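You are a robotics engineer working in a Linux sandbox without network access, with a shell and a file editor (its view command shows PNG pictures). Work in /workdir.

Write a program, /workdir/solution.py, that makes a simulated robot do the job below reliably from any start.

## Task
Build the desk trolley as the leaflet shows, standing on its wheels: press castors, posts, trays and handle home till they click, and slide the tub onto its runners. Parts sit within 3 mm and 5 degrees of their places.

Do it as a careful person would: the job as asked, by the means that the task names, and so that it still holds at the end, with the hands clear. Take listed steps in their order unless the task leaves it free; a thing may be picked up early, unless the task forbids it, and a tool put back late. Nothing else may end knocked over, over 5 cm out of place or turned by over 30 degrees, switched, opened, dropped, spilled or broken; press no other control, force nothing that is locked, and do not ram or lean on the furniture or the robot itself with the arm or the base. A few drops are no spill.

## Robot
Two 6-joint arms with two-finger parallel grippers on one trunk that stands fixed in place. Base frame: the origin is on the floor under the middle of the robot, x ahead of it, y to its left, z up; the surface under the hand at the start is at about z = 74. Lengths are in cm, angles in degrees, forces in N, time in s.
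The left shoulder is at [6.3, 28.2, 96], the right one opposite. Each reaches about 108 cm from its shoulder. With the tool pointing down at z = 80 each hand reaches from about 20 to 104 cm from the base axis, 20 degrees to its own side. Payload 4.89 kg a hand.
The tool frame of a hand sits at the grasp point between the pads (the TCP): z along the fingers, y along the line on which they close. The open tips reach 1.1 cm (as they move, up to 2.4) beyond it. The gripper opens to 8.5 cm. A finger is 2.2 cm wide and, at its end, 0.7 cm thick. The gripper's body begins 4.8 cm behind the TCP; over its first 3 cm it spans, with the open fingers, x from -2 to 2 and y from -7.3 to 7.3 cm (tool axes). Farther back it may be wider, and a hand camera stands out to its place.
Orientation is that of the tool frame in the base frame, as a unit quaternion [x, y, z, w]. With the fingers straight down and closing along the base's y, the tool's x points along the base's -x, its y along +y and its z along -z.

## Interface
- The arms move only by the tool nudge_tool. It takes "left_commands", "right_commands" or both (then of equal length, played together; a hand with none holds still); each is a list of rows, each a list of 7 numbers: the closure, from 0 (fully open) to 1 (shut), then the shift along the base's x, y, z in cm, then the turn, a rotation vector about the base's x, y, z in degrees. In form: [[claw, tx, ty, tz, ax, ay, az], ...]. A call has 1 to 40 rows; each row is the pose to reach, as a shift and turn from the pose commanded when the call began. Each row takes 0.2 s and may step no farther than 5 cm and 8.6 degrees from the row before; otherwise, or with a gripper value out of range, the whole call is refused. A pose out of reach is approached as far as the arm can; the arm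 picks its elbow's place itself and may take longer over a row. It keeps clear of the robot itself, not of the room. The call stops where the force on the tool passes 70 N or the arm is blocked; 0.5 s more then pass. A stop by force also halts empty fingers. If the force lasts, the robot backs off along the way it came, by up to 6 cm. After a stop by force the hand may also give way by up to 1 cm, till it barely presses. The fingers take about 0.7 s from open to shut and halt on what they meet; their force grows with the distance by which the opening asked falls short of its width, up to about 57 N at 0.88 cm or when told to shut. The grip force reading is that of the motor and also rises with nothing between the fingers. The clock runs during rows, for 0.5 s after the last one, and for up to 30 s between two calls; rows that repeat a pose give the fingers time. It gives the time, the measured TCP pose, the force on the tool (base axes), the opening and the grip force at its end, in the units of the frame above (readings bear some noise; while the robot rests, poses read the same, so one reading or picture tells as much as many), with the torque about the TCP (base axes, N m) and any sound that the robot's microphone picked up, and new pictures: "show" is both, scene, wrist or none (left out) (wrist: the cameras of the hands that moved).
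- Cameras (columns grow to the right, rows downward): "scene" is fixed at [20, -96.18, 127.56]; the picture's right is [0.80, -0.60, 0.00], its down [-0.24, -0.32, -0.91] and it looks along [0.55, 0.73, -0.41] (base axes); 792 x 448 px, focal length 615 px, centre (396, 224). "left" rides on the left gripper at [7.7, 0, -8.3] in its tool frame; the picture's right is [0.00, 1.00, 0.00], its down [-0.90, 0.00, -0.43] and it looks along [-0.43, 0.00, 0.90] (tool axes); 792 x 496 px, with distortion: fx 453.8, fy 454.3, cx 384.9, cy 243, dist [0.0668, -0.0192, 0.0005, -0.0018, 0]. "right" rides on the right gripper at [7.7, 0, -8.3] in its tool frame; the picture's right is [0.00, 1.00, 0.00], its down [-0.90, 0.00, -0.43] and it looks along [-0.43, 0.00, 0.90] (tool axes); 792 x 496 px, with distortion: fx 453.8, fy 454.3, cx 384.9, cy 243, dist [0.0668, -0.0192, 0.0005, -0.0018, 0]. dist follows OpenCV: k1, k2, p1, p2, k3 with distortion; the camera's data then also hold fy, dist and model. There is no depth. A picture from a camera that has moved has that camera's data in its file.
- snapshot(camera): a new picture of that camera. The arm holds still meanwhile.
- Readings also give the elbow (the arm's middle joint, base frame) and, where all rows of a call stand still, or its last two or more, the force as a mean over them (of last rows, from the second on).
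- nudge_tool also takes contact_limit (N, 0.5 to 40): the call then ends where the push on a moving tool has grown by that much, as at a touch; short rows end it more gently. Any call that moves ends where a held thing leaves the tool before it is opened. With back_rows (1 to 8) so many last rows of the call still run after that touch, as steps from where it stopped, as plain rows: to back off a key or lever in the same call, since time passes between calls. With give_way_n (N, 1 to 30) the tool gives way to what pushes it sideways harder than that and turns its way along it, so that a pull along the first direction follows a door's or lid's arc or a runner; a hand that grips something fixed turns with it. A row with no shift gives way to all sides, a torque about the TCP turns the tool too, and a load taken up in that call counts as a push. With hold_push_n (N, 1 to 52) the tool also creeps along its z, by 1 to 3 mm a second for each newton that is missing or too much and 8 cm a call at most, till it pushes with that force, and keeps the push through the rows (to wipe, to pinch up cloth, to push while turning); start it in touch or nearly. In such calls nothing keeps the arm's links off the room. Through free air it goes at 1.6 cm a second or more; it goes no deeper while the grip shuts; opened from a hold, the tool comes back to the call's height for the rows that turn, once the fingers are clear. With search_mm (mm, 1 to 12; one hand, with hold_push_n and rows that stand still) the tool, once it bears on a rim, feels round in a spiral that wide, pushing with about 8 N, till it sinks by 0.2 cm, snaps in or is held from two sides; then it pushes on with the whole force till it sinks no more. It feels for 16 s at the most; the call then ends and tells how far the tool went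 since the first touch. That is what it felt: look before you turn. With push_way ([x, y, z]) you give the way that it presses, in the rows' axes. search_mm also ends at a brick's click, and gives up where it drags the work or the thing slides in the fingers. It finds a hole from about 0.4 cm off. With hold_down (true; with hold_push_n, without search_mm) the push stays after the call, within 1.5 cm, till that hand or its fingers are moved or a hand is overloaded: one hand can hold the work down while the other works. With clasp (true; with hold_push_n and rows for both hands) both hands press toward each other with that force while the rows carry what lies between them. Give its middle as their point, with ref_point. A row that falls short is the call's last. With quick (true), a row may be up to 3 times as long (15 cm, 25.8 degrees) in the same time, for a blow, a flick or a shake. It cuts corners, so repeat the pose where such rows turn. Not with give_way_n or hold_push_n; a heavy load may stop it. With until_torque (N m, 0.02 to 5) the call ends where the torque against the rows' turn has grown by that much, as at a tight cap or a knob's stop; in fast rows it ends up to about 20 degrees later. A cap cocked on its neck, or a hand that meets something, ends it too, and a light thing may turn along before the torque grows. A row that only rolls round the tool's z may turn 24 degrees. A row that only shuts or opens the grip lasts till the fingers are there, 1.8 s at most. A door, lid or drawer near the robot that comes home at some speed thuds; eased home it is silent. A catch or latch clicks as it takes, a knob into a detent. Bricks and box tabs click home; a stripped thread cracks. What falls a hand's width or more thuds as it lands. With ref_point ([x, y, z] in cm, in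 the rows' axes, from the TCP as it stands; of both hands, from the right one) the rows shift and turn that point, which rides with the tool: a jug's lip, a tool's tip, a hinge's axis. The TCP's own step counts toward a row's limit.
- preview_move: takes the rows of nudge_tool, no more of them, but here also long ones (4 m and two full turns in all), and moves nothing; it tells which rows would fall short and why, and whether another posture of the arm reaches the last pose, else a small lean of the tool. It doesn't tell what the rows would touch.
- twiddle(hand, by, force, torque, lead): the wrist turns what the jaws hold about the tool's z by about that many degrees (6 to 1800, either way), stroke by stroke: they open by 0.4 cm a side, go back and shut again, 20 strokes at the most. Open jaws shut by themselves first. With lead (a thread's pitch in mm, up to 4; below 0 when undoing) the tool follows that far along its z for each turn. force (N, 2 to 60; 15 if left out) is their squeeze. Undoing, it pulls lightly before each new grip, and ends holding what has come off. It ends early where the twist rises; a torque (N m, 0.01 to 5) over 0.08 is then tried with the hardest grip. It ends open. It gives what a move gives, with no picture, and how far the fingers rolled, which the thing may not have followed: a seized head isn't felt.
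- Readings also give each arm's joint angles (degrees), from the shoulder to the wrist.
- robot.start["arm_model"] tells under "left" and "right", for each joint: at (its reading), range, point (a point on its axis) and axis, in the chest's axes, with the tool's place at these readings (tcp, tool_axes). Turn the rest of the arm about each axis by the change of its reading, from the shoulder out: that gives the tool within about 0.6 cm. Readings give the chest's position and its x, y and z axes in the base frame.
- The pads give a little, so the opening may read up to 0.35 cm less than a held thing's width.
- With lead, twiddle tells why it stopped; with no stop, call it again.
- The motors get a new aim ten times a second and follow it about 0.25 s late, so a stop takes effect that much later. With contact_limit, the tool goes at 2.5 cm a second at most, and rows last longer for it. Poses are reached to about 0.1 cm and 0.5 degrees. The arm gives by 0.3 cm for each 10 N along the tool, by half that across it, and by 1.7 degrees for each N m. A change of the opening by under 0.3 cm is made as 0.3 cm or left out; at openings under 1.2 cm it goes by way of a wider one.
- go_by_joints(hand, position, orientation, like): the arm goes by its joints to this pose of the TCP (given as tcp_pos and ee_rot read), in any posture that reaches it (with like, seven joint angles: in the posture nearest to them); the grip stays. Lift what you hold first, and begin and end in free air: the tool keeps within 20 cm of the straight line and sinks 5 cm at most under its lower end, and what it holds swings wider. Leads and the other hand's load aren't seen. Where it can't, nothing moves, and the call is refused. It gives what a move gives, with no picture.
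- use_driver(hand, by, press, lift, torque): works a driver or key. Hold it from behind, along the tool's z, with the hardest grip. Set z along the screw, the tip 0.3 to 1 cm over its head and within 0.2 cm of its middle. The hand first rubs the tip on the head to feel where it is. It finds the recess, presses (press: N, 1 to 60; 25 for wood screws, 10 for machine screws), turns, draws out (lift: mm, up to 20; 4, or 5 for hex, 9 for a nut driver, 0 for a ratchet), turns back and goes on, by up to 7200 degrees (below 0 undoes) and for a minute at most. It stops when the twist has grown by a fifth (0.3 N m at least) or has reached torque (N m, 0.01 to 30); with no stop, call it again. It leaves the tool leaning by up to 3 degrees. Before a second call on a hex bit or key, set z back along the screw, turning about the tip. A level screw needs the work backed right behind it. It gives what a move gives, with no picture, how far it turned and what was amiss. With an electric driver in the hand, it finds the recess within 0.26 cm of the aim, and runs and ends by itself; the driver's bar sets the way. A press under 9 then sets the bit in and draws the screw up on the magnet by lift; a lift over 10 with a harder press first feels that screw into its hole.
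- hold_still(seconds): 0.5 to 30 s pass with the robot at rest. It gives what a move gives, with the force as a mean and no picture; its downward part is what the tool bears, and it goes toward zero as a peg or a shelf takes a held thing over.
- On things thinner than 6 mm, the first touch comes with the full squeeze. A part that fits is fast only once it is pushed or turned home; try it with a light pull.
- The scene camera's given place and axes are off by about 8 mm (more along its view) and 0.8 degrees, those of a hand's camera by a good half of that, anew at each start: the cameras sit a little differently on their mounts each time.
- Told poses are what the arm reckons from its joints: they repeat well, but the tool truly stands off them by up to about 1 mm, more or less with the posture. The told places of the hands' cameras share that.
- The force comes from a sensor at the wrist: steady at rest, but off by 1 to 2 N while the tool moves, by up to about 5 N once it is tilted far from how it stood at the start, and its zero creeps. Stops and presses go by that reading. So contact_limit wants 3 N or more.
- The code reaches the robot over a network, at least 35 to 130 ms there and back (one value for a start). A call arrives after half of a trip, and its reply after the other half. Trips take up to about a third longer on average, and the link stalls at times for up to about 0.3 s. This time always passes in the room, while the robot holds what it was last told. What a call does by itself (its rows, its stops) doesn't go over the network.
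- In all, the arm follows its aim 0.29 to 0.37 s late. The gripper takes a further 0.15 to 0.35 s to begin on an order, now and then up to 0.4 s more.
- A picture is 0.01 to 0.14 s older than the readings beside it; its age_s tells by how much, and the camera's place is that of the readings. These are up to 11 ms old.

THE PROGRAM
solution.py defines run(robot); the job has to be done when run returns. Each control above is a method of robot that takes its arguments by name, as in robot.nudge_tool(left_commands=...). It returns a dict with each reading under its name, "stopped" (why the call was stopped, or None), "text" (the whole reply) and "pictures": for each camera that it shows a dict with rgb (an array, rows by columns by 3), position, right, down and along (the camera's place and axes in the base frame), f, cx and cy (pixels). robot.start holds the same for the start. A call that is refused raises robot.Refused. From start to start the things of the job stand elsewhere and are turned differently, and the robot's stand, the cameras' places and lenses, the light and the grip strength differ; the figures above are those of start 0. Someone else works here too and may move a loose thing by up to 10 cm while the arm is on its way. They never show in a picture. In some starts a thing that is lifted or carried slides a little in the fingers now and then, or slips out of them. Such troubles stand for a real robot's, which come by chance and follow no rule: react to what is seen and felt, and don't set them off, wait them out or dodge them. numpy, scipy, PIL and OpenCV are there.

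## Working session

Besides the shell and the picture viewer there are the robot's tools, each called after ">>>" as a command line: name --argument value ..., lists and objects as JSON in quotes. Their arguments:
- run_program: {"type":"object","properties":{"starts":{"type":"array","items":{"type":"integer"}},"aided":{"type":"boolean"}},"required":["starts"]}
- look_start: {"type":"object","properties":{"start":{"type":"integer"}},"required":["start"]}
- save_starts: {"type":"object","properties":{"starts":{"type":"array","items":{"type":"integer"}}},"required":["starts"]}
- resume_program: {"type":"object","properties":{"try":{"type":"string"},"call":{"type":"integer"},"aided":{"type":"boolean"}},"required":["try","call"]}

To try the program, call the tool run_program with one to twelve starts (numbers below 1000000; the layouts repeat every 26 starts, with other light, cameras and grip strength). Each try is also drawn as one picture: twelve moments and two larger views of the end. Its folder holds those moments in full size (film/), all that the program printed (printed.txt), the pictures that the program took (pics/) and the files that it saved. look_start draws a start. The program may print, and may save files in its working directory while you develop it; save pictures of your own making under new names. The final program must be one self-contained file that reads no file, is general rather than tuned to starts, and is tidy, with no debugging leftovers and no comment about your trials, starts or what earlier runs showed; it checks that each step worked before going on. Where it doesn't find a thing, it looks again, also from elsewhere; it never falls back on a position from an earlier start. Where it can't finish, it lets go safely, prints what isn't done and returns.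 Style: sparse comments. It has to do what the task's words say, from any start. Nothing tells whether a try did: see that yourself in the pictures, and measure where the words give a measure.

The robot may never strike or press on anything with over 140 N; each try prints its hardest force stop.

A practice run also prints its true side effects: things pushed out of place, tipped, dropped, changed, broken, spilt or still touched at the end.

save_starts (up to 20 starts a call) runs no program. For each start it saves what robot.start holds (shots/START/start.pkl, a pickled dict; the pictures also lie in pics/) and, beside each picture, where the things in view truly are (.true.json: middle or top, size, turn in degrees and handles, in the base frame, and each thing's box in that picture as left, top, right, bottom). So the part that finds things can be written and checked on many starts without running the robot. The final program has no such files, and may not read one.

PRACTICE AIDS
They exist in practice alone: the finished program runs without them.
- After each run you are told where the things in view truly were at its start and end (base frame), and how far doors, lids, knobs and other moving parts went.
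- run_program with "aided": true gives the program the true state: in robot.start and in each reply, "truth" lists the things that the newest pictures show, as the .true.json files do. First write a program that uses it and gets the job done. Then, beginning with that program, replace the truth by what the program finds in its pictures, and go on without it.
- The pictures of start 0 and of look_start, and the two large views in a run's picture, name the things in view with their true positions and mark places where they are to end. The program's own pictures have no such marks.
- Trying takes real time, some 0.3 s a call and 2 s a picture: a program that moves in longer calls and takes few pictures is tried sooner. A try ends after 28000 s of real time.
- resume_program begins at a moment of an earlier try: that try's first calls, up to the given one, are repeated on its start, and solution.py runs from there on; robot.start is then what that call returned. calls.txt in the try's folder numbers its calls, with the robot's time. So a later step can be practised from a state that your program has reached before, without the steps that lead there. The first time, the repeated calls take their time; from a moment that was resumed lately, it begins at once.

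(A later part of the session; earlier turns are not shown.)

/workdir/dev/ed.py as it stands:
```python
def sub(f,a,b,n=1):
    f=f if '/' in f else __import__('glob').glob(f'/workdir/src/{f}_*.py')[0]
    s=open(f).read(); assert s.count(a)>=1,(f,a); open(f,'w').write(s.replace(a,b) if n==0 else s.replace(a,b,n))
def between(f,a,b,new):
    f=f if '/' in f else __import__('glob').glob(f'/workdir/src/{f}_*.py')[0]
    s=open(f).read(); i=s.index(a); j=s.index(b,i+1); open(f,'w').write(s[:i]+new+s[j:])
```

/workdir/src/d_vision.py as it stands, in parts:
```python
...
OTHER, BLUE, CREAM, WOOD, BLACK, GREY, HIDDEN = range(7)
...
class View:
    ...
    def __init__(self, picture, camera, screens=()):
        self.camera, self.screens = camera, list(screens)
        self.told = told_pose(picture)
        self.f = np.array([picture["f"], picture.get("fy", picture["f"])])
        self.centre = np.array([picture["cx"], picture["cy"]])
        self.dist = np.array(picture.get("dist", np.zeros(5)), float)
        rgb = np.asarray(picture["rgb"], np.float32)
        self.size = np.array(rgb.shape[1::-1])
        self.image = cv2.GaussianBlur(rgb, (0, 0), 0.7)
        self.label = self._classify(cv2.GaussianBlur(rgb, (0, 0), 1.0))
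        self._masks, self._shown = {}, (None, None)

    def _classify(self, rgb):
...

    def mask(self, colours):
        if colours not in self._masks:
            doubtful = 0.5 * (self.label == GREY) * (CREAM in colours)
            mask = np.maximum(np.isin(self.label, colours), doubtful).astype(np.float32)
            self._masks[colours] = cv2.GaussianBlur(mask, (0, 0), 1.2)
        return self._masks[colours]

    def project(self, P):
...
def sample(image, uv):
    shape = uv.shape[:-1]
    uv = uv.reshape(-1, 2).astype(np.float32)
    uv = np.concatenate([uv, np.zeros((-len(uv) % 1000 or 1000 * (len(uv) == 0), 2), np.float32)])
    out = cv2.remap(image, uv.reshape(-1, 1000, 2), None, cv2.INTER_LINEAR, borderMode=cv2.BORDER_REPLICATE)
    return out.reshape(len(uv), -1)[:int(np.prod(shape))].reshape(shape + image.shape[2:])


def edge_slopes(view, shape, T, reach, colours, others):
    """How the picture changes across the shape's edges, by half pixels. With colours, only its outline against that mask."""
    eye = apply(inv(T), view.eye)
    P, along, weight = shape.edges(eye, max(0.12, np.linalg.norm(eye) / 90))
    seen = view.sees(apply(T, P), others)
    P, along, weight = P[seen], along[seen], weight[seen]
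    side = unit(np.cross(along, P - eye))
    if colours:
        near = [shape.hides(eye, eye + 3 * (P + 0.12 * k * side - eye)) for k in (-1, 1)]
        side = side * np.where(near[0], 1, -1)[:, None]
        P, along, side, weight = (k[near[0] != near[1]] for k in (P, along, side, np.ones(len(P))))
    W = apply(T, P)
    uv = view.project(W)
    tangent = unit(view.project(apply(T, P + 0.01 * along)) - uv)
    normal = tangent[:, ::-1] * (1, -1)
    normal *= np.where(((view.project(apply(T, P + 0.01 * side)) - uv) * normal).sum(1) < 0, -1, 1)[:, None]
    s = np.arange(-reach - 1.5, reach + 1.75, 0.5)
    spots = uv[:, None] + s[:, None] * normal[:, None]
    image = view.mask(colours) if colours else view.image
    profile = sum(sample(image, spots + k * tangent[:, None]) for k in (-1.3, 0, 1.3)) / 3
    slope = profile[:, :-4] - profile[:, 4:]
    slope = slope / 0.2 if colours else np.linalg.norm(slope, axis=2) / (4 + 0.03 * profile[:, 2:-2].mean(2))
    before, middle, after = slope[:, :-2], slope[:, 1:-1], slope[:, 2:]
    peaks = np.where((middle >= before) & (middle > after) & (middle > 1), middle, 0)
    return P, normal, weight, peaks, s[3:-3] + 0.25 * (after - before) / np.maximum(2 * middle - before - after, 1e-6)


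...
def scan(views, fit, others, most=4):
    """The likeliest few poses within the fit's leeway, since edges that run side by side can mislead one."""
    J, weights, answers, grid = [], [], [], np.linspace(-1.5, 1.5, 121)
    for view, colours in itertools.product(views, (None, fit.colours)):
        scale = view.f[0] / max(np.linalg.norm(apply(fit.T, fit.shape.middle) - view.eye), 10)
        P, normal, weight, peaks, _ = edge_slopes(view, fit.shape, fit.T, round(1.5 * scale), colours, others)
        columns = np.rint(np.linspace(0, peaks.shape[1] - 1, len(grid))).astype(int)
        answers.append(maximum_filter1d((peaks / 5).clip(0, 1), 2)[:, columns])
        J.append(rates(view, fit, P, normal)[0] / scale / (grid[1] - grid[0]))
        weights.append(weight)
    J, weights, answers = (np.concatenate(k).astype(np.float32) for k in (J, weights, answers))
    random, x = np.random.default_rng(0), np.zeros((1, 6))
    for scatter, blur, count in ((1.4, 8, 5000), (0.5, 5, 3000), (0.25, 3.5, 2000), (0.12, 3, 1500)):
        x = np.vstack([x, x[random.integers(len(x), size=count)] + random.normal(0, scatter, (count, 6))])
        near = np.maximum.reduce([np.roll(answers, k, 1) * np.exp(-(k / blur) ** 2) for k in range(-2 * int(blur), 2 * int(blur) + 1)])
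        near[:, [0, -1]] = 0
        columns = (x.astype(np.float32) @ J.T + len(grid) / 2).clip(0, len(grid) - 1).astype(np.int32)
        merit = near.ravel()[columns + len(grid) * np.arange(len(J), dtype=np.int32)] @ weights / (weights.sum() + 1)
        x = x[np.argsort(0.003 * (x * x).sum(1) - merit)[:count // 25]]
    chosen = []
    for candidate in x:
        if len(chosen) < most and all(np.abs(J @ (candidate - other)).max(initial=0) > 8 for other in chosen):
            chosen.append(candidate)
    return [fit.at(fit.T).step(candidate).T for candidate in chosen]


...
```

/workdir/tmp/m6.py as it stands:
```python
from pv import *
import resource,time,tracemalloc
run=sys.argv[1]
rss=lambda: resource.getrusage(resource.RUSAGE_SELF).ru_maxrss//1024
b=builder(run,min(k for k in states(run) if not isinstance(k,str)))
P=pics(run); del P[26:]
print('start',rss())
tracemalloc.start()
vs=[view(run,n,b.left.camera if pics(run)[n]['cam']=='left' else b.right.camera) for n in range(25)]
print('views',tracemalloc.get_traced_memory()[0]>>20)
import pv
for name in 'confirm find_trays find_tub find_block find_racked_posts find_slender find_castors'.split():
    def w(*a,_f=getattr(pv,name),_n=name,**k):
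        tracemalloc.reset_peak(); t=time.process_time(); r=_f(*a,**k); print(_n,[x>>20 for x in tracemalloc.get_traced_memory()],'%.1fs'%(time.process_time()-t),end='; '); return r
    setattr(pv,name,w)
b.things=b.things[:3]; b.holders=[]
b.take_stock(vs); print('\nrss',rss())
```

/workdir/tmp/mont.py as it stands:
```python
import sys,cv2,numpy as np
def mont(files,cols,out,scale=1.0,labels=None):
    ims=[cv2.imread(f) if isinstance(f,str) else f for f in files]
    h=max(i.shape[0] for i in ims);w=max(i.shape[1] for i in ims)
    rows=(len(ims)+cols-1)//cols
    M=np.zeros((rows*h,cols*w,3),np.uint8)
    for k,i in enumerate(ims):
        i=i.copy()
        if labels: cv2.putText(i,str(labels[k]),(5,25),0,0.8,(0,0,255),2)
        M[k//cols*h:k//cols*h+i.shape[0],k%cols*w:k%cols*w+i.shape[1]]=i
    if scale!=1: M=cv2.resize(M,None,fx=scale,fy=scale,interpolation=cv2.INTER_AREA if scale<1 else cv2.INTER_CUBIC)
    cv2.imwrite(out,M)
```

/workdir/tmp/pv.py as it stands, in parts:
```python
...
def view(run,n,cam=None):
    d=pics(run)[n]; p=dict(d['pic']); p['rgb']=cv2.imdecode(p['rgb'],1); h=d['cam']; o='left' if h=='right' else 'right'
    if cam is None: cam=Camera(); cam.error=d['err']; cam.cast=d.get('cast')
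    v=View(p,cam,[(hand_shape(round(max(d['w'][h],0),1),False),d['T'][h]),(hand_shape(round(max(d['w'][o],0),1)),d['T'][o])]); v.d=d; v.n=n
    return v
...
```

```bash
cd /workdir; head -c 29000 src/j_job.py
```

```text
# ---------------------------------------------------------------- the job

HARDEST = 52
DEPTH = 1.1
TOP = pose(None, 2 * TIER * Z)
HANDLE_SEAT = shifted(TOP, (CORNERS[0, 0], 0, RIM))
TUB_HOME = shifted(TOP, -(TUB_HANGS + TUB_RIM) * Z)
BAR_GRASPS = bar_grasps((0, 15, -15, 30, -30, 45, -45), (0, 20, -20, 35, -35), (0, 1.5, -1.5), (1.0, 1.7))
END_GRASPS = wall_grasps((WALL / 2 - WALL_X, 0, 2 * TIER + 1.4), X)


def holding_grasps(side):
    """For the hand that steadies the trolley: by a long wall of its top, by its end or by its handle."""
    walls = [grasp for x in (0, 2.5, -2.5, 5, -5)
             for grasp in wall_grasps((x, side[1] * (WALL_Y - WALL / 2), 2 * TIER + 1.4), Y, abs(x) / 25)]
    bar = [Grasp(HANDLE_SEAT @ grasp.T, grasp.width, grasp.opening, grasp.cost + 0.6) for grasp in BAR_GRASPS]
    return walls + END_GRASPS + bar


def both_ways(seat):
    return [(0.0, seat @ flat(0, 0, 0, yaw)) for yaw in (0, 180)]


class Builder(Handler):
    """Puts the trolley together. A seat is a part's pose in the trolley's axes, once it is home."""

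    def __init__(self, robot):
        super().__init__(robot)
        self.tub, self.tub_off = None, 0.0
        self.unloaded = np.zeros(3)

    def goals(self, seats):
        return [(cost, self.trolley.T @ seat) for cost, seat in seats]

    def fetch(self, name, seats, grasps=None, avoid=()):
        """Takes up a loose part so that it can go into one of the seats; gives the arm and that seat."""
        if not self.parts(name):
            raise Trouble(f"no {name} is in view")
        plan_for = lambda thing, *skip: self.choose(thing, grasps or GRASPS[name], self.goals(seats), None, avoid, skip)
        thing = min(self.parts(name), key=lambda thing: getattr(plan_for(thing), "cost", 100 - bool(self.any_grasp(thing))))
        for _ in range(4):
            self.inspect(thing)
            plan = plan_for(thing)
            if plan:
                self.pick(plan.arm, thing, plan.grasp)
                if plan.grasp.swings:
                    plan.arm.hold, plan.arm.swing = inv(plan.hold), -19.0
                return plan.arm, seats[plan.goal][1]
            plan = self.any_grasp(thing)
            if not plan:
                self.make_room(thing)
                continue
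            self.pick(plan.arm, thing, plan.grasp)
            if name == "handle":
                if not self.choose(thing, grasps, self.goals(seats), [self.other(plan.arm)], held=True):
                    plan = self.hand_over(plan.arm, GRASPS[name])
                plan = self.hand_over(plan.arm, grasps, self.goals(seats))
                return plan.arm, seats[plan.goal][1]
            self.put_aside(plan.arm, serves=lambda T: getattr(plan_for(new_part(name, T), thing), "cost", np.inf) < 4)
        raise Trouble(f"the {name} can't be gripped as it has to be")

    def any_grasp(self, thing, skip=(), extra=()):
        """A grasp with which the thing can also be put down again."""
        apron = Thing("apron", Shape().box((self.table.edge - 8, -99, TABLE - 1), (self.table.edge, 99, TABLE), 0), np.eye(4))
        return self.choose(thing, GRASPS[thing.name], extra=[apron, *extra], skip=skip)

    def make_room(self, thing):
        """Moves a neighbour that keeps the fingers from the thing."""
        near = [other for other in self.parts() + [self.trolley] * (not self.upright) if other is not thing]
        near = sorted(near, key=lambda other: room_for(thing, [thing.T], [other], 9)[0])[:3]
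        zone = Thing("zone", Shape().box(thing.bounds[0] - 1.5, thing.bounds[1] + 1.5), thing.T)
        for skip in [[other] for other in near] + [near[:2], near]:
            freed = lambda *moved: getattr(self.any_grasp(thing, skip, moved), "cost", np.inf) < 3
            for other in skip if freed() else ():
                if other is self.trolley:
                    return self.drag(self.way_off(thing))
                if self.any_grasp(other):
                    return self.clear_away(other, zone, lambda T: freed(new_part(other.name, T)))
        raise Trouble(f"the {thing.name} can't be gripped where it lies")

    def clear_away(self, part, zone, serves=None):
        self.inspect(part)
        plan = self.any_grasp(part)
        if not plan:
            raise Trouble(f"the {part.name} is in the way")
        self.pick(plan.arm, part, plan.grasp)
        self.put_aside(plan.arm, [zone], serves)

    def tool_for(self, arm, seat):
        return self.trolley.T @ seat @ inv(arm.hold)

    def bring(self, arm, seat, offset, spots=(0.3 * Z,)):
        """Holds the load off its seat by offset, with the load and the trolley measured there."""
        self.travel(arm, shifted(self.tool_for(arm, seat), offset + 1.2 * unit(offset)))
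        for _ in range(3):
            before = self.tool_for(arm, seat)
            self.measure(arm, (self.trolley.T @ seat)[:3, 3] + spots, 1 if arm.load.name in ("castor", "post") else 2)
            if not self.settle(arm, shifted(self.tool_for(arm, seat), offset), 5):
                break
            far, bent = apart(before, self.tool_for(arm, seat))
            if far < 0.5 and bent < 3:
                return
        raise Trouble(f"the {arm.load.name} didn't come to its place")

    def insert(self, arm, seat):
        """Lowers the load into its seat as far as it goes freely; gives the tool's pose for when it is home."""
        for _ in range(4):
            self.bring(arm, seat, (DEPTH + 1.0) * Z)
            self.make_way(arm, [shifted(self.tool_for(arm, seat), -2 * Z)])
            self.unloaded, self.snapped = arm.force, False
            if (self.thread if arm.grasp.swings else self.probe)(arm, seat):
                return self.tool_for(arm, seat)
            self.shift(arm, 1.5 * Z)
            wedged = (arm.force - self.unloaded)[2] < -1.4
            if wedged:
                self.slide(arm, shifted(self.tool_for(arm, seat), 0.15 * Z), 0.3, 12)
                return self.tool_for(arm, seat)
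        raise Trouble(f"the {arm.load.name} doesn't go into its place")

    def thread(self, arm, seat):
        """Sets the tip of a hanging castor in its hole, then brings the stem upright."""
        goal, home = self.tool_for(arm, seat), self.trolley.T @ seat
        tip = apply(home @ about_axle(arm.swing), -STEM * Z) - apply(home, -STEM * Z)
        self.settle(arm, shifted(goal, (DEPTH + 0.4) * Z - tip))
        for by in ((DEPTH - 0.2) * Z - tip, (DEPTH - 0.4) * Z, 0.15 * Z):
            if not self.slide(arm, shifted(goal, by), 0.3, 5):
                break
        return arm.T[2, 3] - goal[2, 3] < 0.5

    def probe(self, arm, seat):
        """Dips the load into its seat; where it meets the rim, again a little aside. Wide parts tilt, so they get less push."""
        goal, first = self.tool_for(arm, seat), self.random.uniform(0, 360)
        low, entered, step = (0.3, 1.02, 0.14) if arm.load.name == "post" else (0.65, 0.9, 0.09)
        for aside in [0 * X] + [turn(Z, first + 60 * k) @ (step * X) for k in range(6)]:
            over, dipped = (shifted(goal, aside + height * Z) for height in (DEPTH + 0.45, low))
            up = shifted(arm.aim, max(over[2, 3] - arm.aim[2, 3], 0) * Z)
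            self.follow(arm, [up, up, over, over, *straight(over, dipped, 0.2), dipped], contact_limit=20)
            if arm.T[2, 3] - goal[2, 3] < entered:
                if arm.load.name == "post":
                    return True
                self.slide(arm, shifted(goal, aside + 0.15 * Z), 0.2, 8)
                if arm.T[2, 3] - goal[2, 3] < 0.36:
                    return True
        return False

    def press(self, arm, floor, way=-Z):
        """Pushes on step by step till a click is heard, but not below floor; tells whether it was."""
        for _ in range(14):
            if self.snapped or (arm.force - self.unloaded)[2] > HARDEST or arm.T[2, 3] < floor:
                break
            self.shift(arm, 0.35 * way)
        self.relax(arm)
        return self.snapped

    def poke(self, thing, point):
        """Presses a point of a seated part with the shut fingertips."""
        plan = self.choose(thing, touches(point, 0.0))
        if not plan:
            raise Trouble(f"the {thing.name} can't be reached to press it")
        arm = plan.arm
        self.approach(arm, thing, plan.grasp, [0.2, 0.2, 0.05, 0.1, 0.1, 1])
        self.unloaded, self.snapped = arm.force, False
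        done = self.press(arm, arm.T[2, 3] - 1.6)
        self.shift(arm, 6 * Z)
        if not done:
            raise Trouble(f"the {thing.name} didn't click home")

    def attach(self, thing, seat):
        shape = Shape().add(self.trolley.shape, np.zeros(3))
        if thing.name == "castor":
            shape.add(SWIVEL, seat[:3, 3] - SWIVEL.rods[0][1])
            self.wheel_seats.append(seat)
        else:
            shape.add(thing.shape, seat[:3, 3])
        if thing.name == "top":
            self.trolley.T = self.trolley.T @ pose(seat[:3, :3])
        self.trolley.reshape(shape)
        self.things.remove(thing)
        self.wanted[thing.name] -= 1

    def check_seated(self, arm, thing, seat):
        """Looks whether a part that has been let go of lies in its seat."""
        P = apply(thing.T, thing.core[::1 + len(thing.core) // 12])
        views = [self.watch(self.other(arm), P, thing)]
        views.append(self.watch(arm, P, thing, [views[0].eye]))
        self.trolley.T = self.levelled(self.trolley.T)
        fits = register(views, [thing.fit([0.3, 0.3, 0.3, 4, 4, 2]), self.trolley.fit(STANDING)])
        thing.T, self.trolley.T = (fit.T for fit in fits)
        corners = CORNERS[:2] * (0, 1, 0) if thing.name == "handle" else CORNERS
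        off = np.linalg.norm(apply(thing.T, corners) - apply(self.trolley.T @ seat, corners), axis=1).max()
        if min(fit.score for fit in fits) < TRUSTED or off > 1.15:
            raise Trouble(f"the {thing.name} doesn't lie in its seat")

    def mount_castor(self, corner):
        outward = heading(np.sign(corner))
        seats = [(abs(by) / 60, flat(*corner[:2], -STUB, outward + by) @ UPSIDE_DOWN) for by in range(-165, 181, 15)]
        arm, seat = self.fetch("castor", seats)
        for _ in range(3):
            goal = self.insert(arm, seat)
            if self.press(arm, goal[2, 3] - 0.35):
                castor = arm.load
                self.let_go(arm)
                return self.attach(castor, seat)
            self.shift(arm, 3 * Z)
        raise Trouble("the castor didn't click home")

    def mount_post(self, corner, tier):
        arm, seat = self.fetch("post", [(0.0, flat(*corner[:2], tier * TIER + RIM, spin)) for spin in range(0, 360, 15)])
        post = arm.load
        done = self.press(arm, self.insert(arm, seat)[2, 3] - 0.5)
        self.let_go(arm)
        if not done:
            post.T = self.trolley.T @ seat
            self.poke(post, POST * Z)
        self.attach(post, seat)

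    def mount_tray(self, name, tier):
        seats = both_ways(pose(None, tier * TIER * Z))
        if name == "top":
            seats = [(2.0 * ((self.trolley.T @ seat)[1, 0] > 0), seat) for _, seat in seats]
        arm, seat = self.fetch(name, seats)
        tray = arm.load
        self.insert(arm, seat)
        self.relax(arm)
        self.let_go(arm)
        self.check_seated(arm, tray, seat)
        self.poke(tray, FLOOR * Z)
        self.attach(tray, seat)

    def steady(self, arm, grasps, avoid):
        """Takes hold of the trolley's top, clear of what the other arm is going to do; follows how that shifts it."""
        plan = self.choose(self.trolley, grasps, arms=[arm], extra=avoid)
        if not plan:
            raise Trouble("the trolley can't be held")
        seen = lambda: adjust([self.look(arm)], [self.trolley.fit(LYING)], FINE, others=bodies(self.things, self.trolley)).T
        measured = self.trolley.T
        self.approach(arm, self.trolley, plan.grasp, STANDING)
        self.trolley.T = before = seen()
        self.close(arm, self.trolley, plan.grasp)
        self.trolley.T = seen() @ inv(before) @ (measured if apart(measured, before)[0] < 0.6 else before)

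    def mount_handle(self):
        arm, seat = self.fetch("handle", [(0.0, HANDLE_SEAT)], BAR_GRASPS)
        handle = arm.load
        self.insert(arm, seat)
        self.relax(arm)
        self.let_go(arm)
        self.check_seated(arm, handle, seat)
        outward = self.trolley.T[:3, 0]
        arm = self.left if outward[1] > 0 else self.right
        for inward in (0.4, 0.25, 0.55):
            plan = self.choose(handle, bar_grasps((0, 15), (10, 0, -10, 25), (0,), (1.0,)), arms=[arm])
            if not plan:
                break
            if not self.other(arm).grasp:
                self.steady(self.other(arm), END_GRASPS, arm.things(handle.T @ plan.grasp.T, 3.4))
            self.seize(arm, handle, plan.grasp, [0.3, 0.3, 0.1, 2, 2, 1])
            self.unloaded, self.snapped = arm.force, False
            start = arm.aim
            done = self.press(arm, arm.T[2, 3] - 1.0, -Z - inward * outward)
            self.slide(arm, start)
            self.let_go(arm)
            if done:
                self.let_go(self.other(arm))
                return self.attach(handle, seat)
        raise Trouble("the handle didn't click home")

    def enter(self, arm, seat, out):
        """Slides the tub's flange into the runners, one corner ahead for more play; tells whether they bear it."""
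        goal, axes = self.tool_for(arm, seat), self.trolley.T[:3, :3]
        square = shifted(goal, 7.2 * axes @ out)
        skew = swung(square, turn(Z, -5 * out[1]), apply(self.trolley.T, 6.6 * X + 6.2 * out))
        stops = [shifted(T, axes @ (x * X - depth * out)) for T, x, depth in
                 ((skew, -0.25, -1.1), (skew, -0.25, 0.55), (skew, 0.2, 0.55), (square, 0.2, 0.6), (square, 0, 1.2))]
        self.settle(arm, stops[0], 5)
        if not (all(self.slide(arm, T, 0.25, 4) for T in stops[1:]) and self.slide(arm, goal, 0.8, 8)):
            return False
        self.pause()
        self.unloaded = arm.force
        for _ in range(5):
            self.shift(arm, -0.2 * Z)
            self.pause()
            if (arm.force - self.unloaded)[2] > 1.2:
                return self.slide(arm, shifted(goal, -0.3 * Z))
        self.slide(arm, goal)
        return False

    def hang_tub(self):
        """Slides the tub onto its runners as far as the fingers can hold it."""
        out = Y * -np.sign(self.trolley.T[0, 1])
        away = lambda by: by * self.trolley.T[:3, :3] @ out
        plan = self.choose(self.trolley, holding_grasps(-out), arms=[self.left])
        avoid = [Thing(thing.name, thing.shape, shifted(thing.T, away(by) - 3 * Y)) for by in (0, -10)
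                 for thing in (self.left.things(self.trolley.T @ plan.grasp.T, 3.0) if plan else ())]
        arm, seat = self.fetch("tub", both_ways(shifted(TUB_HOME, 5.2 * out + 0.25 * Z)), avoid=avoid)
        tub, holder = arm.load, self.other(arm)
        grip = arm.T[:3, 3] + 1.2 * arm.T[:3, 2]
        arm.hold = inv(arm.T) @ swung(tub.T, turn(np.cross(Z, tub.middle - grip), TUB_SAG), grip)
        for _ in range(2):  # held by its thin rim, the tub sags slowly till it comes to rest
            self.pause(24)
        mouth = [x * self.trolley.T[:3, 0] + away(2) + z * Z for x in (-9, 9) for z in (-5, 5)]
        for _ in range(4):
            self.bring(arm, seat, away(9.0), mouth)
            self.steady(holder, holding_grasps(-out), arm.things(self.tool_for(arm, seat), 3.0) + arm.things())
            if self.enter(arm, seat, out):
                break
            self.shift(arm, away(9.5 - (arm.T - self.tool_for(arm, seat))[:3, 3] @ away(1)), 1.0)
            self.let_go(holder)
        else:
            raise Trouble("the tub doesn't go onto its runners")
        arm.grasp = Grasp(arm.grasp.T, WALL, 1.8)
        self.let_go(arm)
        self.tub, self.tub_off = tub, 5.2 * out[1]
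        tub.name, self.wanted["tub"] = "hanging tub", 0

    def locate_tub(self, arm):
        """Finds how far the tub hangs from the middle of its runners."""
        tub, views = self.tub, []
        tub.T = self.trolley.T @ shifted(TUB_HOME, self.tub_off * Y)
        front = -5.9 * np.sign(tub.T[0, 1])
        P, ahead = apply(tub.T, [(x, front, z) for x in (-5.9, 5.9) for z in (0.5, 3.3)]), apply(tub.T, 6 * front * Y)
        for _ in range(2):
            views.append(self.watch(arm, P, tub, [ahead] + [view.eye for view in views], (64, 75, 84), (24, 30, 36)))
        self.trolley.T = refit(views, self.trolley.fit(STANDING), [tub.body]).T
        tub.T = self.trolley.T @ shifted(TUB_HOME, self.tub_off * Y)
        sliding = Fit(tub_shape(0.1), tub.T, [0.03, 0.5, 0.03, 0.1, 0.1, 0.2], axes=tub.T[:3, :3])
        fits = register(views, [sliding, self.trolley.fit(STANDING)], pinned=0)
        if min(fit.score for fit in fits) < TRUSTED:
            raise Trouble("the tub doesn't hang on its runners")
        tub.T, self.trolley.T = (fit.T for fit in fits)
        self.tub_off = (inv(self.trolley.T) @ tub.T)[1, 3]

    def push_tub(self):
        """Pushes the tub to the middle of its runners with the fingertips, while the other hand holds the trolley."""
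        free = [arm for arm in self.arms if not arm.grasp]
        arm = min(free, key=lambda arm: math.dist(arm.T[:3, 3], self.tub.middle))
        for _ in range(5):
            self.locate_tub(arm)
            if abs(self.tub_off) < 0.26:
                self.tub = None
                return
            way = -np.sign(self.tub_off) * Y
            along = self.trolley.T[:3, :3] @ way
            for tool in nudges(way):
                end = self.trolley.T @ shifted(TUB_HOME, -0.05 * way) @ tool
                start = shifted(end, -(abs(self.tub_off) + 2.5) * along)
                if self.clearance(arm, straight(start, end, 1.0), self.around(arm, [self.tub]), 4.5).min() > 0.2:
                    break
            else:
                raise Trouble("the tub can't be reached to push it")
            if not self.other(arm).grasp:
                self.steady(self.other(arm), holding_grasps(way), arm.things(start, 4.5) + arm.things(end, 4.5))
            self.spread(arm, 4.5)
            self.travel(arm, start)
            self.settle(arm, start)
            self.slide(arm, end, 0.4, 8)
            self.pause()
            self.tub_off = -way[1] * min((end - arm.T)[:3, 3] @ along + 0.05, abs(self.tub_off))
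            self.tub.T = self.trolley.T @ shifted(TUB_HOME, self.tub_off * Y)
            self.shift(arm, -4 * along, 2.0)
        raise Trouble("the tub is not in the middle of its runners")

    def sites(self, depths):
        """Places for the trolley to stand on, so far from the table's edge; the first depth is the best."""
        y = self.trolley.T[1, 3]
        sites = [(abs(dx - depths[0]) / 5 + abs(dy) / 20 + abs(yaw) / 25, flat(self.table.edge + dx, y + dy, TABLE + WHEELS_HIGH, end + yaw))
                 for dx in depths for dy in (0, -3, 3, -6, 6, -10, 10) for yaw in (0, 10, -10, 20, -20) for end in (90, -90)]
        room = room_for(self.trolley, [T for _, T in sites], self.things[1:], 4)
        return [(cost + (4 - gap) / 3, T) for (cost, T), gap in zip(sites, room) if gap > 0.8]

    def way_off(self, thing):
        """A short free way for the base that takes it off the thing."""
        start, others, ways = self.trolley.T, self.things[1:], []
        least = min(room_for(self.trolley, [start], others)[0], 0.5) - 0.05
        for far, way in itertools.product((2, 3.5, 5, 7), range(0, 360, 15)):
            path = straight(start, shifted(start, turn(Z, way) @ (far * X)), 1.0)
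            if path[-1][0, 3] > self.table.edge + 10 and room_for(self.trolley, path, others, 1).min() > least:
                gaps = [room_for(self.trolley, path[-1:], things, 4)[0] for things in ([thing], self.parts())]
                ways.append((gaps[0] + gaps[1] / 2 - far / 10, path))
        if not ways:
            raise Trouble("the base is hemmed in")
        return max(ways, key=lambda way: way[0])[1]

    def way_to_edge(self, things):
        """The freest way for the base to where a long side overhangs the table's edge."""
        start, ways = self.trolley.T, []
        square = turn(Z, -wrap(heading(start[:3, 0]) - 90, 180)) @ start[:3, :3]
        for dy, first in itertools.product((0, 1, -1, 2, -2, 4, -4, 6, -6, 9, -9), (0, 0.5, 1)):
            end = pose(square, (self.table.edge + WALL_Y - 3.5, start[1, 3] + dy, start[2, 3]))
            via = pose(square, start[:3, 3] + first * dy * Y)
            path = [T for a, b in ((start, via), (via, end)) for T in straight(a, b, 1.0)]
            ways.append((min(room_for(self.trolley, path[1:], things).min(), 1.5) - abs(dy) / 40, path))
        return max(ways, key=lambda way: way[0])

    def drag(self, path):
        """Moves the upturned base under the open fingertips."""
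        plan = self.choose(self.trolley, touches(np.zeros(3), 6.0, Z), [(0.0, path[-1])])
        if not plan:
            raise Trouble("the base can't be reached to move it")
        arm = plan.arm
        self.approach(arm, self.trolley, plan.grasp, STANDING)
        self.unloaded = arm.force
        for _ in range(8):
            if (arm.force - self.unloaded)[2] < 7:
                self.shift(arm, -0.25 * Z if (arm.force - self.unloaded)[2] > 2 else -0.4 * Z)
        hold = inv(self.trolley.T) @ arm.aim
        self.follow(arm, [shifted(T, (self.trolley.T - T)[2, 3] * Z) @ hold for T in path + path[-1:]])
        self.trolley.T = arm.aim @ inv(hold)
        self.shift(arm, 7 * Z)
        self.locate_trolley(arm)

    def drag_to_edge(self):
        """Clears the base's way, and what the trolley is going to stand in front of, and drags it."""
        path = self.way_to_edge(self.holders + self.parts("shelf", "top", "tub"))[1]
        y = path[-1][1, 3]
        lane = Thing("lane", Shape().box((self.table.edge, y - 13, TABLE), (self.table.edge + 60, y + 13, TABLE + 9)), np.eye(4))
        for part in self.parts():
            if room_for(self.trolley, path, [part]).min() < 0.8 or lane.distance(part.middle[None])[0] < 0:
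                self.clear_away(part, lane)
        self.drag(self.way_to_edge(self.things[1:])[1])

    def carry_base(self, grasps, depths):
        sites = self.sites(depths)
        plan = sites and self.choose(self.trolley, grasps, sites)
        if plan:
            self.pick(plan.arm, self.trolley, plan.grasp)
            self.set_down(plan.arm, sites[plan.goal][1])
            self.locate_trolley(plan.arm)
        return plan

    def turn_over(self):
        """Stands the base on its wheels, well back from the table's edge."""
        for _ in range(4):
            if not self.upright and not self.carry_base(GRASPS["base"], (13, 12, 11)):
                self.drag_to_edge()
        if not self.upright:
            raise Trouble("the base can't be turned over")
        if self.trolley.T[0, 3] < self.table.edge + 15:
            self.carry_base(GRASPS["shelf"], (19, 17, 21))

    def recover(self):
        """Frees the hands, and looks at everything afresh."""
        for arm in self.arms:
            if arm.grasp and not arm.load:
                self.let_go(arm)
        for arm in self.arms:
            if arm.load:
                views, corners = [], apply(self.trolley.T, CORNERS)
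                with contextlib.suppress(Trouble):
                    for _ in range(3):
                        views.append(self.watch(self.other(arm), corners, self.trolley, [view.eye for view in views],
                                                (20, 35, 50), (42, 48)))
                    self.find_trolley(views)
                self.put_aside(arm)
        self.take_stock(self.sweep(3))

    def persist(self, step, *args):
        for left in range(5, -1, -1):
            try:
                if left < 5:
                    self.recover()
                return step(*args)
            except Trouble as trouble:
                print(f"{trouble}; {'looking again' if left else 'giving up'}")
                if not left:
                    raise

    def far_first(self):
        return sorted(CORNERS, key=lambda corner: -math.dist(apply(self.trolley.T, corner), self.left.shoulder))

    def build(self):
        self.calibrate()
        for corner in self.far_first():
            self.persist(self.mount_castor, corner)
        self.persist(self.turn_over)
        for tier, tray in enumerate(("shelf", "top")):
            for corner in self.far_first():
                self.persist(self.mount_post, corner, tier)
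            self.persist(self.mount_tray, tray, tier + 1)
        self.persist(self.mount_handle)
        self.persist(self.hang_tub)
        self.persist(self.push_tub)

    def withdraw(self):
        """Lets go of everything, and takes the hands away."""
        for arm in sorted(self.arms, key=lambda arm: arm.load is None):
            try:
                if arm.load:
                    self.put_aside(arm)
            except Trouble:
                self.slide(arm, shifted(arm.aim, (TABLE - arm.load.corners()[:, 2].min()) * Z), 0.5, 5)
            if arm.grasp:
                self.let_go(arm)
        for arm in self.arms:
            with contextlib.suppress(Trouble):
                self.park(arm)

    def undone(self):
        return [f"{count} x {name}" for name, count in self.wanted.items() if count] + ["pushing the tub in"] * bool(self.tub)


def run(robot):
    builder = Builder(robot)
    try:
        builder.build()
    except Trouble:
        print("Not done:", ", ".join(builder.undone()))
    else:
        print("The trolley is built.")
    with contextlib.suppress(Trouble):
        builder.withdraw()
```

```bash
cd /workdir; tail -c +29001 src/j_job.py; cat dev/rec.py
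```

```text
import pickle, time, traceback
MAXCALL=MAXSTEP=1e9; WATCH=(); VERBOSE=JOINTS=0; SEEN=set(); PICS=[]; LOG=open('log.txt','w'); CALLS=[0]
def P4(T): return '(%.2f %.2f %.2f y%.1f t%.1f)'%(*T[:3,3],heading(T[:3,0]),angle(T[:3,2],Z))
def log(*a): print(f'[{CALLS[0]} p{len(PICS)} {time.process_time():.0f}s]',*a,file=LOG,flush=True)
class Done(BaseException): pass
T0=time.time()
class Spy:
    def __init__(s,r): s.r=r; s.start=r.start; s.Refused=r.Refused
    def __getattr__(s,k):
        f=getattr(s.r,k)
        def g(**kw):
            if CALLS[0]>=MAXCALL: raise Done
            CALLS[0]+=1; r=f(**kw); s.last=r
            if VERBOSE and k!='snapshot': log(k,{a:(len(v),np.round(v[-1],1).tolist()) if 'comm' in a else v for a,v in kw.items()},r['text'][:VERBOSE].replace('\n',' | '))
            for h,sd in (('left',1),('right',-1)):
                if h+'_commands' in kw:
                    qr=np.delete(np.array(r[h+'_joint angles']),2); qm=joints(sd,[pose(Rotation.from_quat(r[h+'_ee_rot']).as_matrix(),r[h+'_tcp_pos'])])[0]
                    if np.abs(qr-qm).max()>6 or JOINTS: log('   JOINTS',h,qr.round(0),'model',qm.round(0),np.round(r[h+'_tcp_pos'],1),len(kw[h+'_commands']),'t',r['t'],r['text'].split('\n')[0][:150]*(not r['text'].startswith('t:')))
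            if r.get('stopped'): h='left' if 'left_commands' in kw else 'right'; log('   STOP',r['stopped'].replace('stopped in ','').replace('the force on the tool changed by as much as was asked','touch')[:31],r[h+'_tcp_pos'],r[h+'_ft_force'])
            for l in r['text'].split('\n'):
                if 'out of reach' in l: h='left' if 'left_commands' in kw else 'right'; log('   TEXT',l.replace('out of reach, approached as far as the arm can','')[:200],r[h+'_tcp_pos'],r[h+'_joint angles'])
            for l in r['text'].split('\n'):
                if l.startswith('heard'): log('  ',l)
            return r
        return g
_look=Mover.look
def look(self,arm):
    v=_look(self,arm); p=dict(self.robot.last['pictures'][arm.name]); p['rgb']=cv2.imencode('.png',p['rgb'],[cv2.IMWRITE_PNG_COMPRESSION,1])[1]
    v.n=len(PICS)
    if WATCH:
        tr=self.robot.last.get('truth') or []
        log('     truth',arm.name,[(t['name'][:12],t.get('centre'),t.get('yaw'),t.get('tilt')) for t in tr if any(w in t['name'] for w in WATCH)])
    PICS.append(dict(pic=p,cam=arm.name,T={a.name:a.T for a in self.arms},w={a.name:a.width for a in self.arms},err=arm.camera.error,cast=arm.camera.cast,things=[(t.name,t.T) for t in self.things],wanted=dict(self.wanted),call=CALLS[0],fits=[])); return v
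Mover.look=look
_adjust=adjust
def adjust(views,fits,*a,**k):
    r=_adjust(views,fits,*a,**k); LAST[:]=[views,fits]; return r
LAST=[[],[]]
_refit=refit; _register=register
def refit(views,*a,**k):
    r=_refit(views,*a,**k); LAST[:]=[views,[r]]; return r
def register(views,*a,**k):
    r=_register(views,*a,**k); LAST[:]=[views,r]; return r
def keep():
    for v in LAST[0]: PICS[v.n]['fits']+=[(f.shape.__dict__,f.T,f.score) for f in LAST[1]]
    return 'pics',[v.n for v in LAST[0]],'scores',[round(float(f.score),2) for f in LAST[1]]
def show(x):
    if isinstance(x,Arm): return x.name
    if isinstance(x,Thing): return x.name+(P4(x.T) if x.T is not None else '')
    if isinstance(x,np.ndarray): return P4(x) if x.shape==(4,4) else str(x.round(2)) if x.size<5 else ''
    if isinstance(x,Grasp): return f'G(w{x.width:.1f} o{x.opening} c{x.cost:.2f})'
    if isinstance(x,Plan): return f'Plan({x.cost:.2f} {x.arm.name} {show(x.grasp)})'
    if isinstance(x,(str,int,bool,float,type(None),np.bool_)): return str(x)
    return ''
def traced(name,after=None,before=True):
    f=getattr(Builder,name)
    def g(self,*a,**k):
        if before: log(name,*map(show,a))
        try: r=f(self,*a,**k)
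        except Trouble as t:
            if not getattr(t,'told',0): t.told=1; log('!!',name,t,*(keep() if LAST else ()))
            raise
        if after: log('  ',name,'->',*after(self,r,*a))
        return r
    setattr(Builder,name,g)
for n in 'mount_castor mount_post mount_tray mount_handle hang_tub push_tub turn_over carry_base drag_to_edge drag make_room clear_away recover put_aside hand_over steady poke set_down fetch persist'.split(): traced(n,before=n not in('fetch','persist'))
traced('take_stock',lambda s,r,*a:[show(t) for t in s.things[2:] if t.name!='holder' and not (t.name=='post' and t.T[2,2]>0.99)]+[len(s.holders),len(s.parts('post'))],False)
traced('steady',lambda s,r,*a:[show(s.trolley),*keep()],False)
traced('inspect',lambda s,r,t:[show(t),*keep()],False)
traced('approach',lambda s,r,arm,t,g,sp:[arm.name,show(t),show(g),'tool',P4(arm.T),*keep()],False)
traced('close',lambda s,r,arm,*a:[arm.width],False)
traced('measure',lambda s,r,arm,*a:[show(arm.load),show(s.trolley),'hold',np.round(arm.hold[:3,3],2),'swing %.1f'%arm.swing if arm.grasp.swings else '',*keep()],False)
traced('check_seated',lambda s,r,arm,t,seat:[P4(inv(s.trolley.T@seat)@t.T),*keep()],False)
traced('locate_tub',lambda s,r,*a:[P4(inv(s.trolley.T@TUB_HOME)@s.tub.T),show(s.trolley),*keep()],False)
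traced('locate_trolley',lambda s,r,*a:[show(s.trolley),*keep()],False)
traced('insert',lambda s,r,arm,*a:[(arm.T[:3,3]-r[:3,3]).round(2),(arm.force-s.unloaded).round(1),'tool',P4(arm.T)],False)
_follow=Builder.follow
def follow(self,arm,poses,**k):
    r=_follow(self,arm,poses,**k)
    if k.get('contact_limit')==20: log('   dip',(arm.T[:3,3]-poses[-1][:3,3]+(0,0,.3 if arm.load.name=='post' else .65)).round(2),(arm.force-self.unloaded).round(1))
    return r
Builder.follow=follow
_relax=Builder.relax
def relax(self,arm):
    log('   relax',P4(arm.T),(arm.force-getattr(self,'unloaded',0)).round(1),self.snapped); _relax(self,arm)
Builder.relax=relax
_travel=Builder.travel
def travel(self,arm,goal,*a):
    A=arm.aim
    try: _travel(self,arm,goal,*a)
    except Trouble: log('   travel',arm.name,P4(A),'->',P4(goal),self.clearance(arm,[A,goal]).round(2),'other',P4(self.other(arm).T)); STATES['t%d'%CALLS[0]]=dump(self),goal; raise
    if apart(arm.T,goal)[0]>0.3 or apart(arm.T,goal)[1]>1.5: log('   SHORT',arm.name,P4(A),'->',P4(goal),'at',P4(arm.T),'other',P4(self.other(arm).T))
Builder.travel=travel
STATES={}; STEP=[0]; RESUME=None
def dump(s):
    return dict(more=dict(wheel_seats=list(s.wheel_seats),tub_off=s.tub_off),grasps=[a.grasp and a.grasp.__dict__.copy() for a in s.arms],step=STEP[0],wanted=dict(s.wanted),things=[{k:(dict(v.__dict__) if k=='shape' else v) for k,v in t.__dict__.items() if k!='crate'} for t in s.things],
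                arms=[(a.camera.error,a.camera.cast,a.claw,a.T,a.width) for a in s.arms])
def restore(s,d):
    s.wanted=dict(d['wanted']); s.things=[]
    for t in d['things']:
        sh=Shape(); sh.__dict__.update(t['shape']); sh.tubes=[k if len(k)==6 else (*k,np.zeros(3)) for k in sh.tubes]; th=Thing(t['name'],sh); th.__dict__.update({k:v for k,v in t.items() if k!='shape'}); s.things.append(th)
        if th.name in SHAPES: th.reshape(SHAPES[th.name])
    s.table,s.leaflet,s.trolley=s.things[:3]; s.holders=s.parts('holder'); s.__dict__.update(d.get('more',{})); s.tub=(s.parts('hanging tub') or [None])[0]
    for a,g in zip(s.arms,d.get('grasps',[])): a.grasp=g and Grasp(g['T'],g['width'],g['opening'])
    for a,(e,c,claw,T,w) in zip(s.arms,d['arms']): a.camera.error,a.camera.cast,a.claw,a.T,a.aim,a.width=e,c,claw,T,T,w
_persist=Builder.persist; _calibrate=Builder.calibrate; SKIP=[0]
def persist(self,step,*a):
    STEP[0]+=1
    if STEP[0]<SKIP[0]: return
    STATES[CALLS[0]]=dump(self); log('== step',STEP[0],'wall %.0f'%(time.time()-T0))
    if STEP[0]>MAXSTEP: raise Done
    return _persist(self,step,*a)
def calibrate(self):
    if not RESUME: return _calibrate(self)
    d=pickle.load(open(f'/workdir/runs/{RESUME[0]}/states.pkl','rb'))[RESUME[1]]; restore(self,d); SKIP[0]=d['step']; CALLS[0]=RESUME[1]
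Builder.persist=persist; Builder.calibrate=calibrate
_run=run
def run(robot):
    if 'left_tcp_pos' not in robot.start: robot.start=robot.hold_still(seconds=0.5)
    try: _run(Spy(robot))
    except Done: pass
    except Exception: log(traceback.format_exc()); print(traceback.format_exc()[-600:])
    finally: log('end'); pickle.dump(PICS,open('pics.pkl','wb')); pickle.dump(STATES,open('states.pkl','wb'))
```

```bash
cd /workdir; PYTHONPATH=dev python3 - <<'E'
from ed import *
sub('d','''        rgb = np.asarray(picture["rgb"], np.float32)
        self.size = np.array(rgb.shape[1::-1])
        self.image = cv2.GaussianBlur(rgb, (0, 0), 0.7)
        self.label = self._classify(cv2.GaussianBlur(rgb, (0, 0), 1.0))
        self._masks, self._shown = {}, (None, None)
''','''        self.rgb = np.array(picture["rgb"], np.uint8)
        self.size = np.array(self.rgb.shape[1::-1])
        self.label = self._classify(cv2.GaussianBlur(self.rgb.astype(np.float32), (0, 0), 1.0))
        self._shown = None, None
''')
sub('d','''    def mask(self, colours):
        if colours not in self._masks:
            doubtful = 0.5 * (self.label == GREY) * (CREAM in colours)
            mask = np.maximum(np.isin(self.label, colours), doubtful).astype(np.float32)
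            self._masks[colours] = cv2.GaussianBlur(mask, (0, 0), 1.2)
        return self._masks[colours]
''','''    @functools.lru_cache(10)
    def image(self, colours):
        """The smoothed picture or, with colours, their mask."""
        if not colours:
            return cv2.GaussianBlur(self.rgb.astype(np.float32), (0, 0), 0.7)
        worth = [1 if kind in colours else 0.5 * (kind == GREY and CREAM in colours) for kind in range(HIDDEN)]
        return cv2.GaussianBlur(np.float32(worth)[self.label], (0, 0), 1.2)
''')
sub('d','''    image = view.mask(colours) if colours else view.image
    profile = sum(sample(image, spots''','''    profile = sum(sample(view.image(colours), spots''')
sub('d','''        columns = (x.astype(np.float32) @ J.T + len(grid) / 2).clip(0, len(grid) - 1).astype(np.int32)
        merit = near.ravel()[columns + len(grid) * np.arange(len(J), dtype=np.int32)] @ weights / (weights.sum() + 1)
        x = x[np.argsort(0.003 * (x * x).sum(1) - merit)[:count // 25]]
''','''        merit = []
        for batch in np.array_split(x.astype(np.float32), count // 100):
            columns = (batch @ J.T + len(grid) / 2).clip(0, len(grid) - 1).astype(np.int32)
            merit.append(near.ravel()[columns + len(grid) * np.arange(len(J), dtype=np.int32)] @ weights)
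        x = x[np.argsort(0.003 * (x * x).sum(1) - np.concatenate(merit) / (weights.sum() + 1))[:count // 25]]
''')
E
grep -n "\.image\|\.mask(" src/* tmp/pv.py dev/rec.py; cat tmp/pv.py; ls runs | tail -14
```

```text
src/d_vision.py:140:    profile = sum(sample(view.image(colours), spots + k * tangent[:, None]) for k in (-1.3, 0, 1.3)) / 3
tmp/pv.py:35:        if '-lab' in a: v.image=PAL[v.label][...,::-1].astype(np.float32)/1.15
#!/usr/bin/env python3
"""pv.py RUN n n n [-k zoom] [-c cols] [-raw] [-z size]: logged pictures with their fits -> tmp/a.png"""
import sys; sys.path.insert(0,'/workdir/tmp')
from dv import *
load_src('abcdefghij',globals())
def P4(T): return '(%.2f %.2f %.2f y%.1f t%.1f)'%(*T[:3,3],heading(T[:3,0]),angle(T[:3,2],Z))
def mkshape(d):
    s=Shape(); s.__dict__.update(d); s.tubes=[t if len(t)==6 else (*t,np.zeros(3)) for t in s.tubes]; return s
_c={}
def pics(run):
    if run not in _c: _c[run]=pickle.load(open((glob.glob(f'/workdir/runs/{run}/pics.pkl')+glob.glob(f'/workdir/runs/{run}*/pics.pkl'))[0],'rb'))
    return _c[run]
def view(run,n,cam=None):
    d=pics(run)[n]; p=dict(d['pic']); p['rgb']=cv2.imdecode(p['rgb'],1); h=d['cam']; o='left' if h=='right' else 'right'
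    if cam is None: cam=Camera(); cam.error=d['err']; cam.cast=d.get('cast')
    v=View(p,cam,[(hand_shape(round(max(d['w'][h],0),1),False),d['T'][h]),(hand_shape(round(max(d['w'][o],0),1)),d['T'][o])]); v.d=d; v.n=n
    return v
def states(run): return pickle.load(open((glob.glob(f'/workdir/runs/{run}/states.pkl')+glob.glob(f'/workdir/runs/{run}*/states.pkl'))[0],'rb'))
def builder(run,call):
    class R: pass
    d=pickle.load(open(f'/workdir/tmp/states/{run}.pkl','rb')) if call is None else states(run)[call]
    s=Builder.__new__(Builder); s.left,s.right=s.arms=[Arm(h) for h in HANDS]; s.random=np.random.default_rng(1); s.snapped=False
    s.wanted=dict(d['wanted']); s.things=[]
    for t in d['things']:
        th=Thing(t['name'],mkshape(t['shape'])); th.__dict__.update({k:v for k,v in t.items() if k!='shape'}); s.things.append(th)
    s.table,s.leaflet,s.trolley=s.things[:3]; s.holders=s.parts('holder'); s.wheel_seats=[]; s.tub_off=0; s.unloaded=np.zeros(3); s.__dict__.update(d.get('more',{})); s.tub=(s.parts('hanging tub') or [None])[0]
    for a,(e,c,claw,T,w) in zip(s.arms,d['arms']): a.camera.error,a.camera.cast,a.claw,a.T,a.aim,a.width=e,c,claw,T,T,w
    return s
if __name__=='__main__':
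    a=sys.argv[1:]; opt=lambda k,d: float(a.pop(a.index(k)+1)) if k in a else d
    k,c,z,sc=opt('-k',1),opt('-c',2),opt('-z',0),opt('-s',1); ims=[]; ns=[int(x) for x in a[1:] if x.isdigit()]
    for n in ns:
        v=view(a[0],n); fits=[] if '-raw' in a else [(mkshape(s),T) for s,T,_ in v.d['fits'][-2:]]
        mid=lambda f: apply(f[1],np.mean(f[0].bounds(),0))
        if '-lab' in a: v.image=PAL[v.label][...,::-1].astype(np.float32)/1.15
        ims.append(overlay(v,fits,k,0.15,mid((mkshape(v.d['fits'][-2:][0][0]),v.d['fits'][-2:][0][1])) if z else None,z,flip=True))
    mont(ims,int(c),'/workdir/tmp/a.png',sc,labels=ns)
055_start114
056_start123
057_start130
057_start137
057_start141
057_start142
057_start143
057_start146
057_start147
057_start148
057_start150
057_start152
057_start153
057_start154
```

```bash
cd /workdir/tmp; grep -n "image" dv.py; sed -i 's/if .-lab. in a: v.image=PAL\[v.label\]\[...,::-1\].astype(np.float32)\/1.15/if "-lab" in a: v.rgb=(PAL[v.label][...,::-1]\/1.15).astype(np.uint8)/' pv.py; sed -i 's/\.image\b/.rgb.astype(np.float32)/g' dv.py; OMP_NUM_THREADS=1 python3 m6.py 057_start130
```

```text
11:    im=cv2.resize(np.clip(v.image[...,::-1]*1.15,0,255).astype(np.uint8),None,fx=k,fy=k,interpolation=cv2.INTER_CUBIC)
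start 183
views 37
confirm [61, 352] 2.3s; find_trays [79, 107] 9.7s; find_tub [79, 116] 2.2s; find_block [76, 116] 2.0s; confirm [77, 104] 1.7s; confirm [77, 104] 1.7s; confirm [77, 99] 1.7s; confirm [77, 98] 1.3s; confirm [77, 91] 0.8s; confirm [77, 92] 1.1s; confirm [77, 90] 0.9s; confirm [77, 91] 0.8s; find_racked_posts [77, 91] 11.8s; find_block [77, 113] 3.1s; find_block [77, 113] 2.4s; find_slender [77, 105] 6.8s; find_castors [77, 165] 68.5s; 
rss 467
```

```bash
cd /workdir; PYTHONPATH=dev python3 - <<'E'
from ed import *
sub('d','''        near = np.maximum.reduce([np.roll(answers, k, 1) * np.exp(-(k / blur) ** 2) for k in range(-2 * int(blur), 2 * int(blur) + 1)])
''','''        near = answers.copy()
        for k in range(-2 * int(blur), 2 * int(blur) + 1):
            np.maximum(near, np.roll(answers, k, 1) * math.exp(-(k / blur) ** 2), out=near)
''')
E
cd tmp; OMP_NUM_THREADS=1 python3 m6.py 057_start130; cd ../runs; for r in 057_start137 057_start142 057_start143 057_start154; do echo == $r; grep -nE '!!|travel|SHORT|TEXT|thud' $r/log.txt | cut -c1-220; done
```

```text
start 184
views 37
confirm [61, 72] 2.1s; find_trays [79, 107] 10.7s; find_tub [79, 116] 2.2s; find_block [77, 116] 1.5s; confirm [77, 80] 1.4s; confirm [77, 78] 1.3s; confirm [77, 78] 1.5s; confirm [77, 80] 1.4s; confirm [77, 77] 0.9s; confirm [77, 77] 1.1s; confirm [77, 77] 0.9s; confirm [77, 78] 0.9s; find_racked_posts [77, 78] 10.7s; find_block [77, 113] 2.9s; find_block [77, 113] 2.6s; find_slender [77, 105] 7.2s; find_castors [77, 108] 75.2s; 
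rss 238
== 057_start137
6:[71 p30 74s] !! close the fingers missed the castor pics [29] scores [0.67]
31:[193 p58 142s]    travel right (71.43 4.91 82.03 y-166.3 t164.0) -> (86.61 4.54 84.74 y134.5 t124.8) [  3. -99.] other (45.95 45.99 103.97 y170.1 t169.9)
32:[193 p58 142s] !! insert there is no free way for the arm pics [57] scores [0.76]
== 057_start142
24:[147 p42 89s] !! approach the fingers didn't get to the castor pics [41] scores [0.7]
124:[499 p92 157s]    travel right (71.93 22.94 87.11 y165.7 t160.4) -> (84.30 -15.44 102.43 y-134.4 t159.9) [-1.32  3.  ] other (45.96 45.98 103.98 y170.1 t170.1)
125:[499 p92 157s] !! insert the post slipped out of the fingers pics [91] scores [0.77]
== 057_start143
33:[194 p47 97s] !! close the fingers missed the castor pics [46] scores [0.73]
== 057_start154
206:[763 p124 196s] !! push_tub the tub can't be reached to push it pics [122, 123] scores [0.78, 0.67]
```

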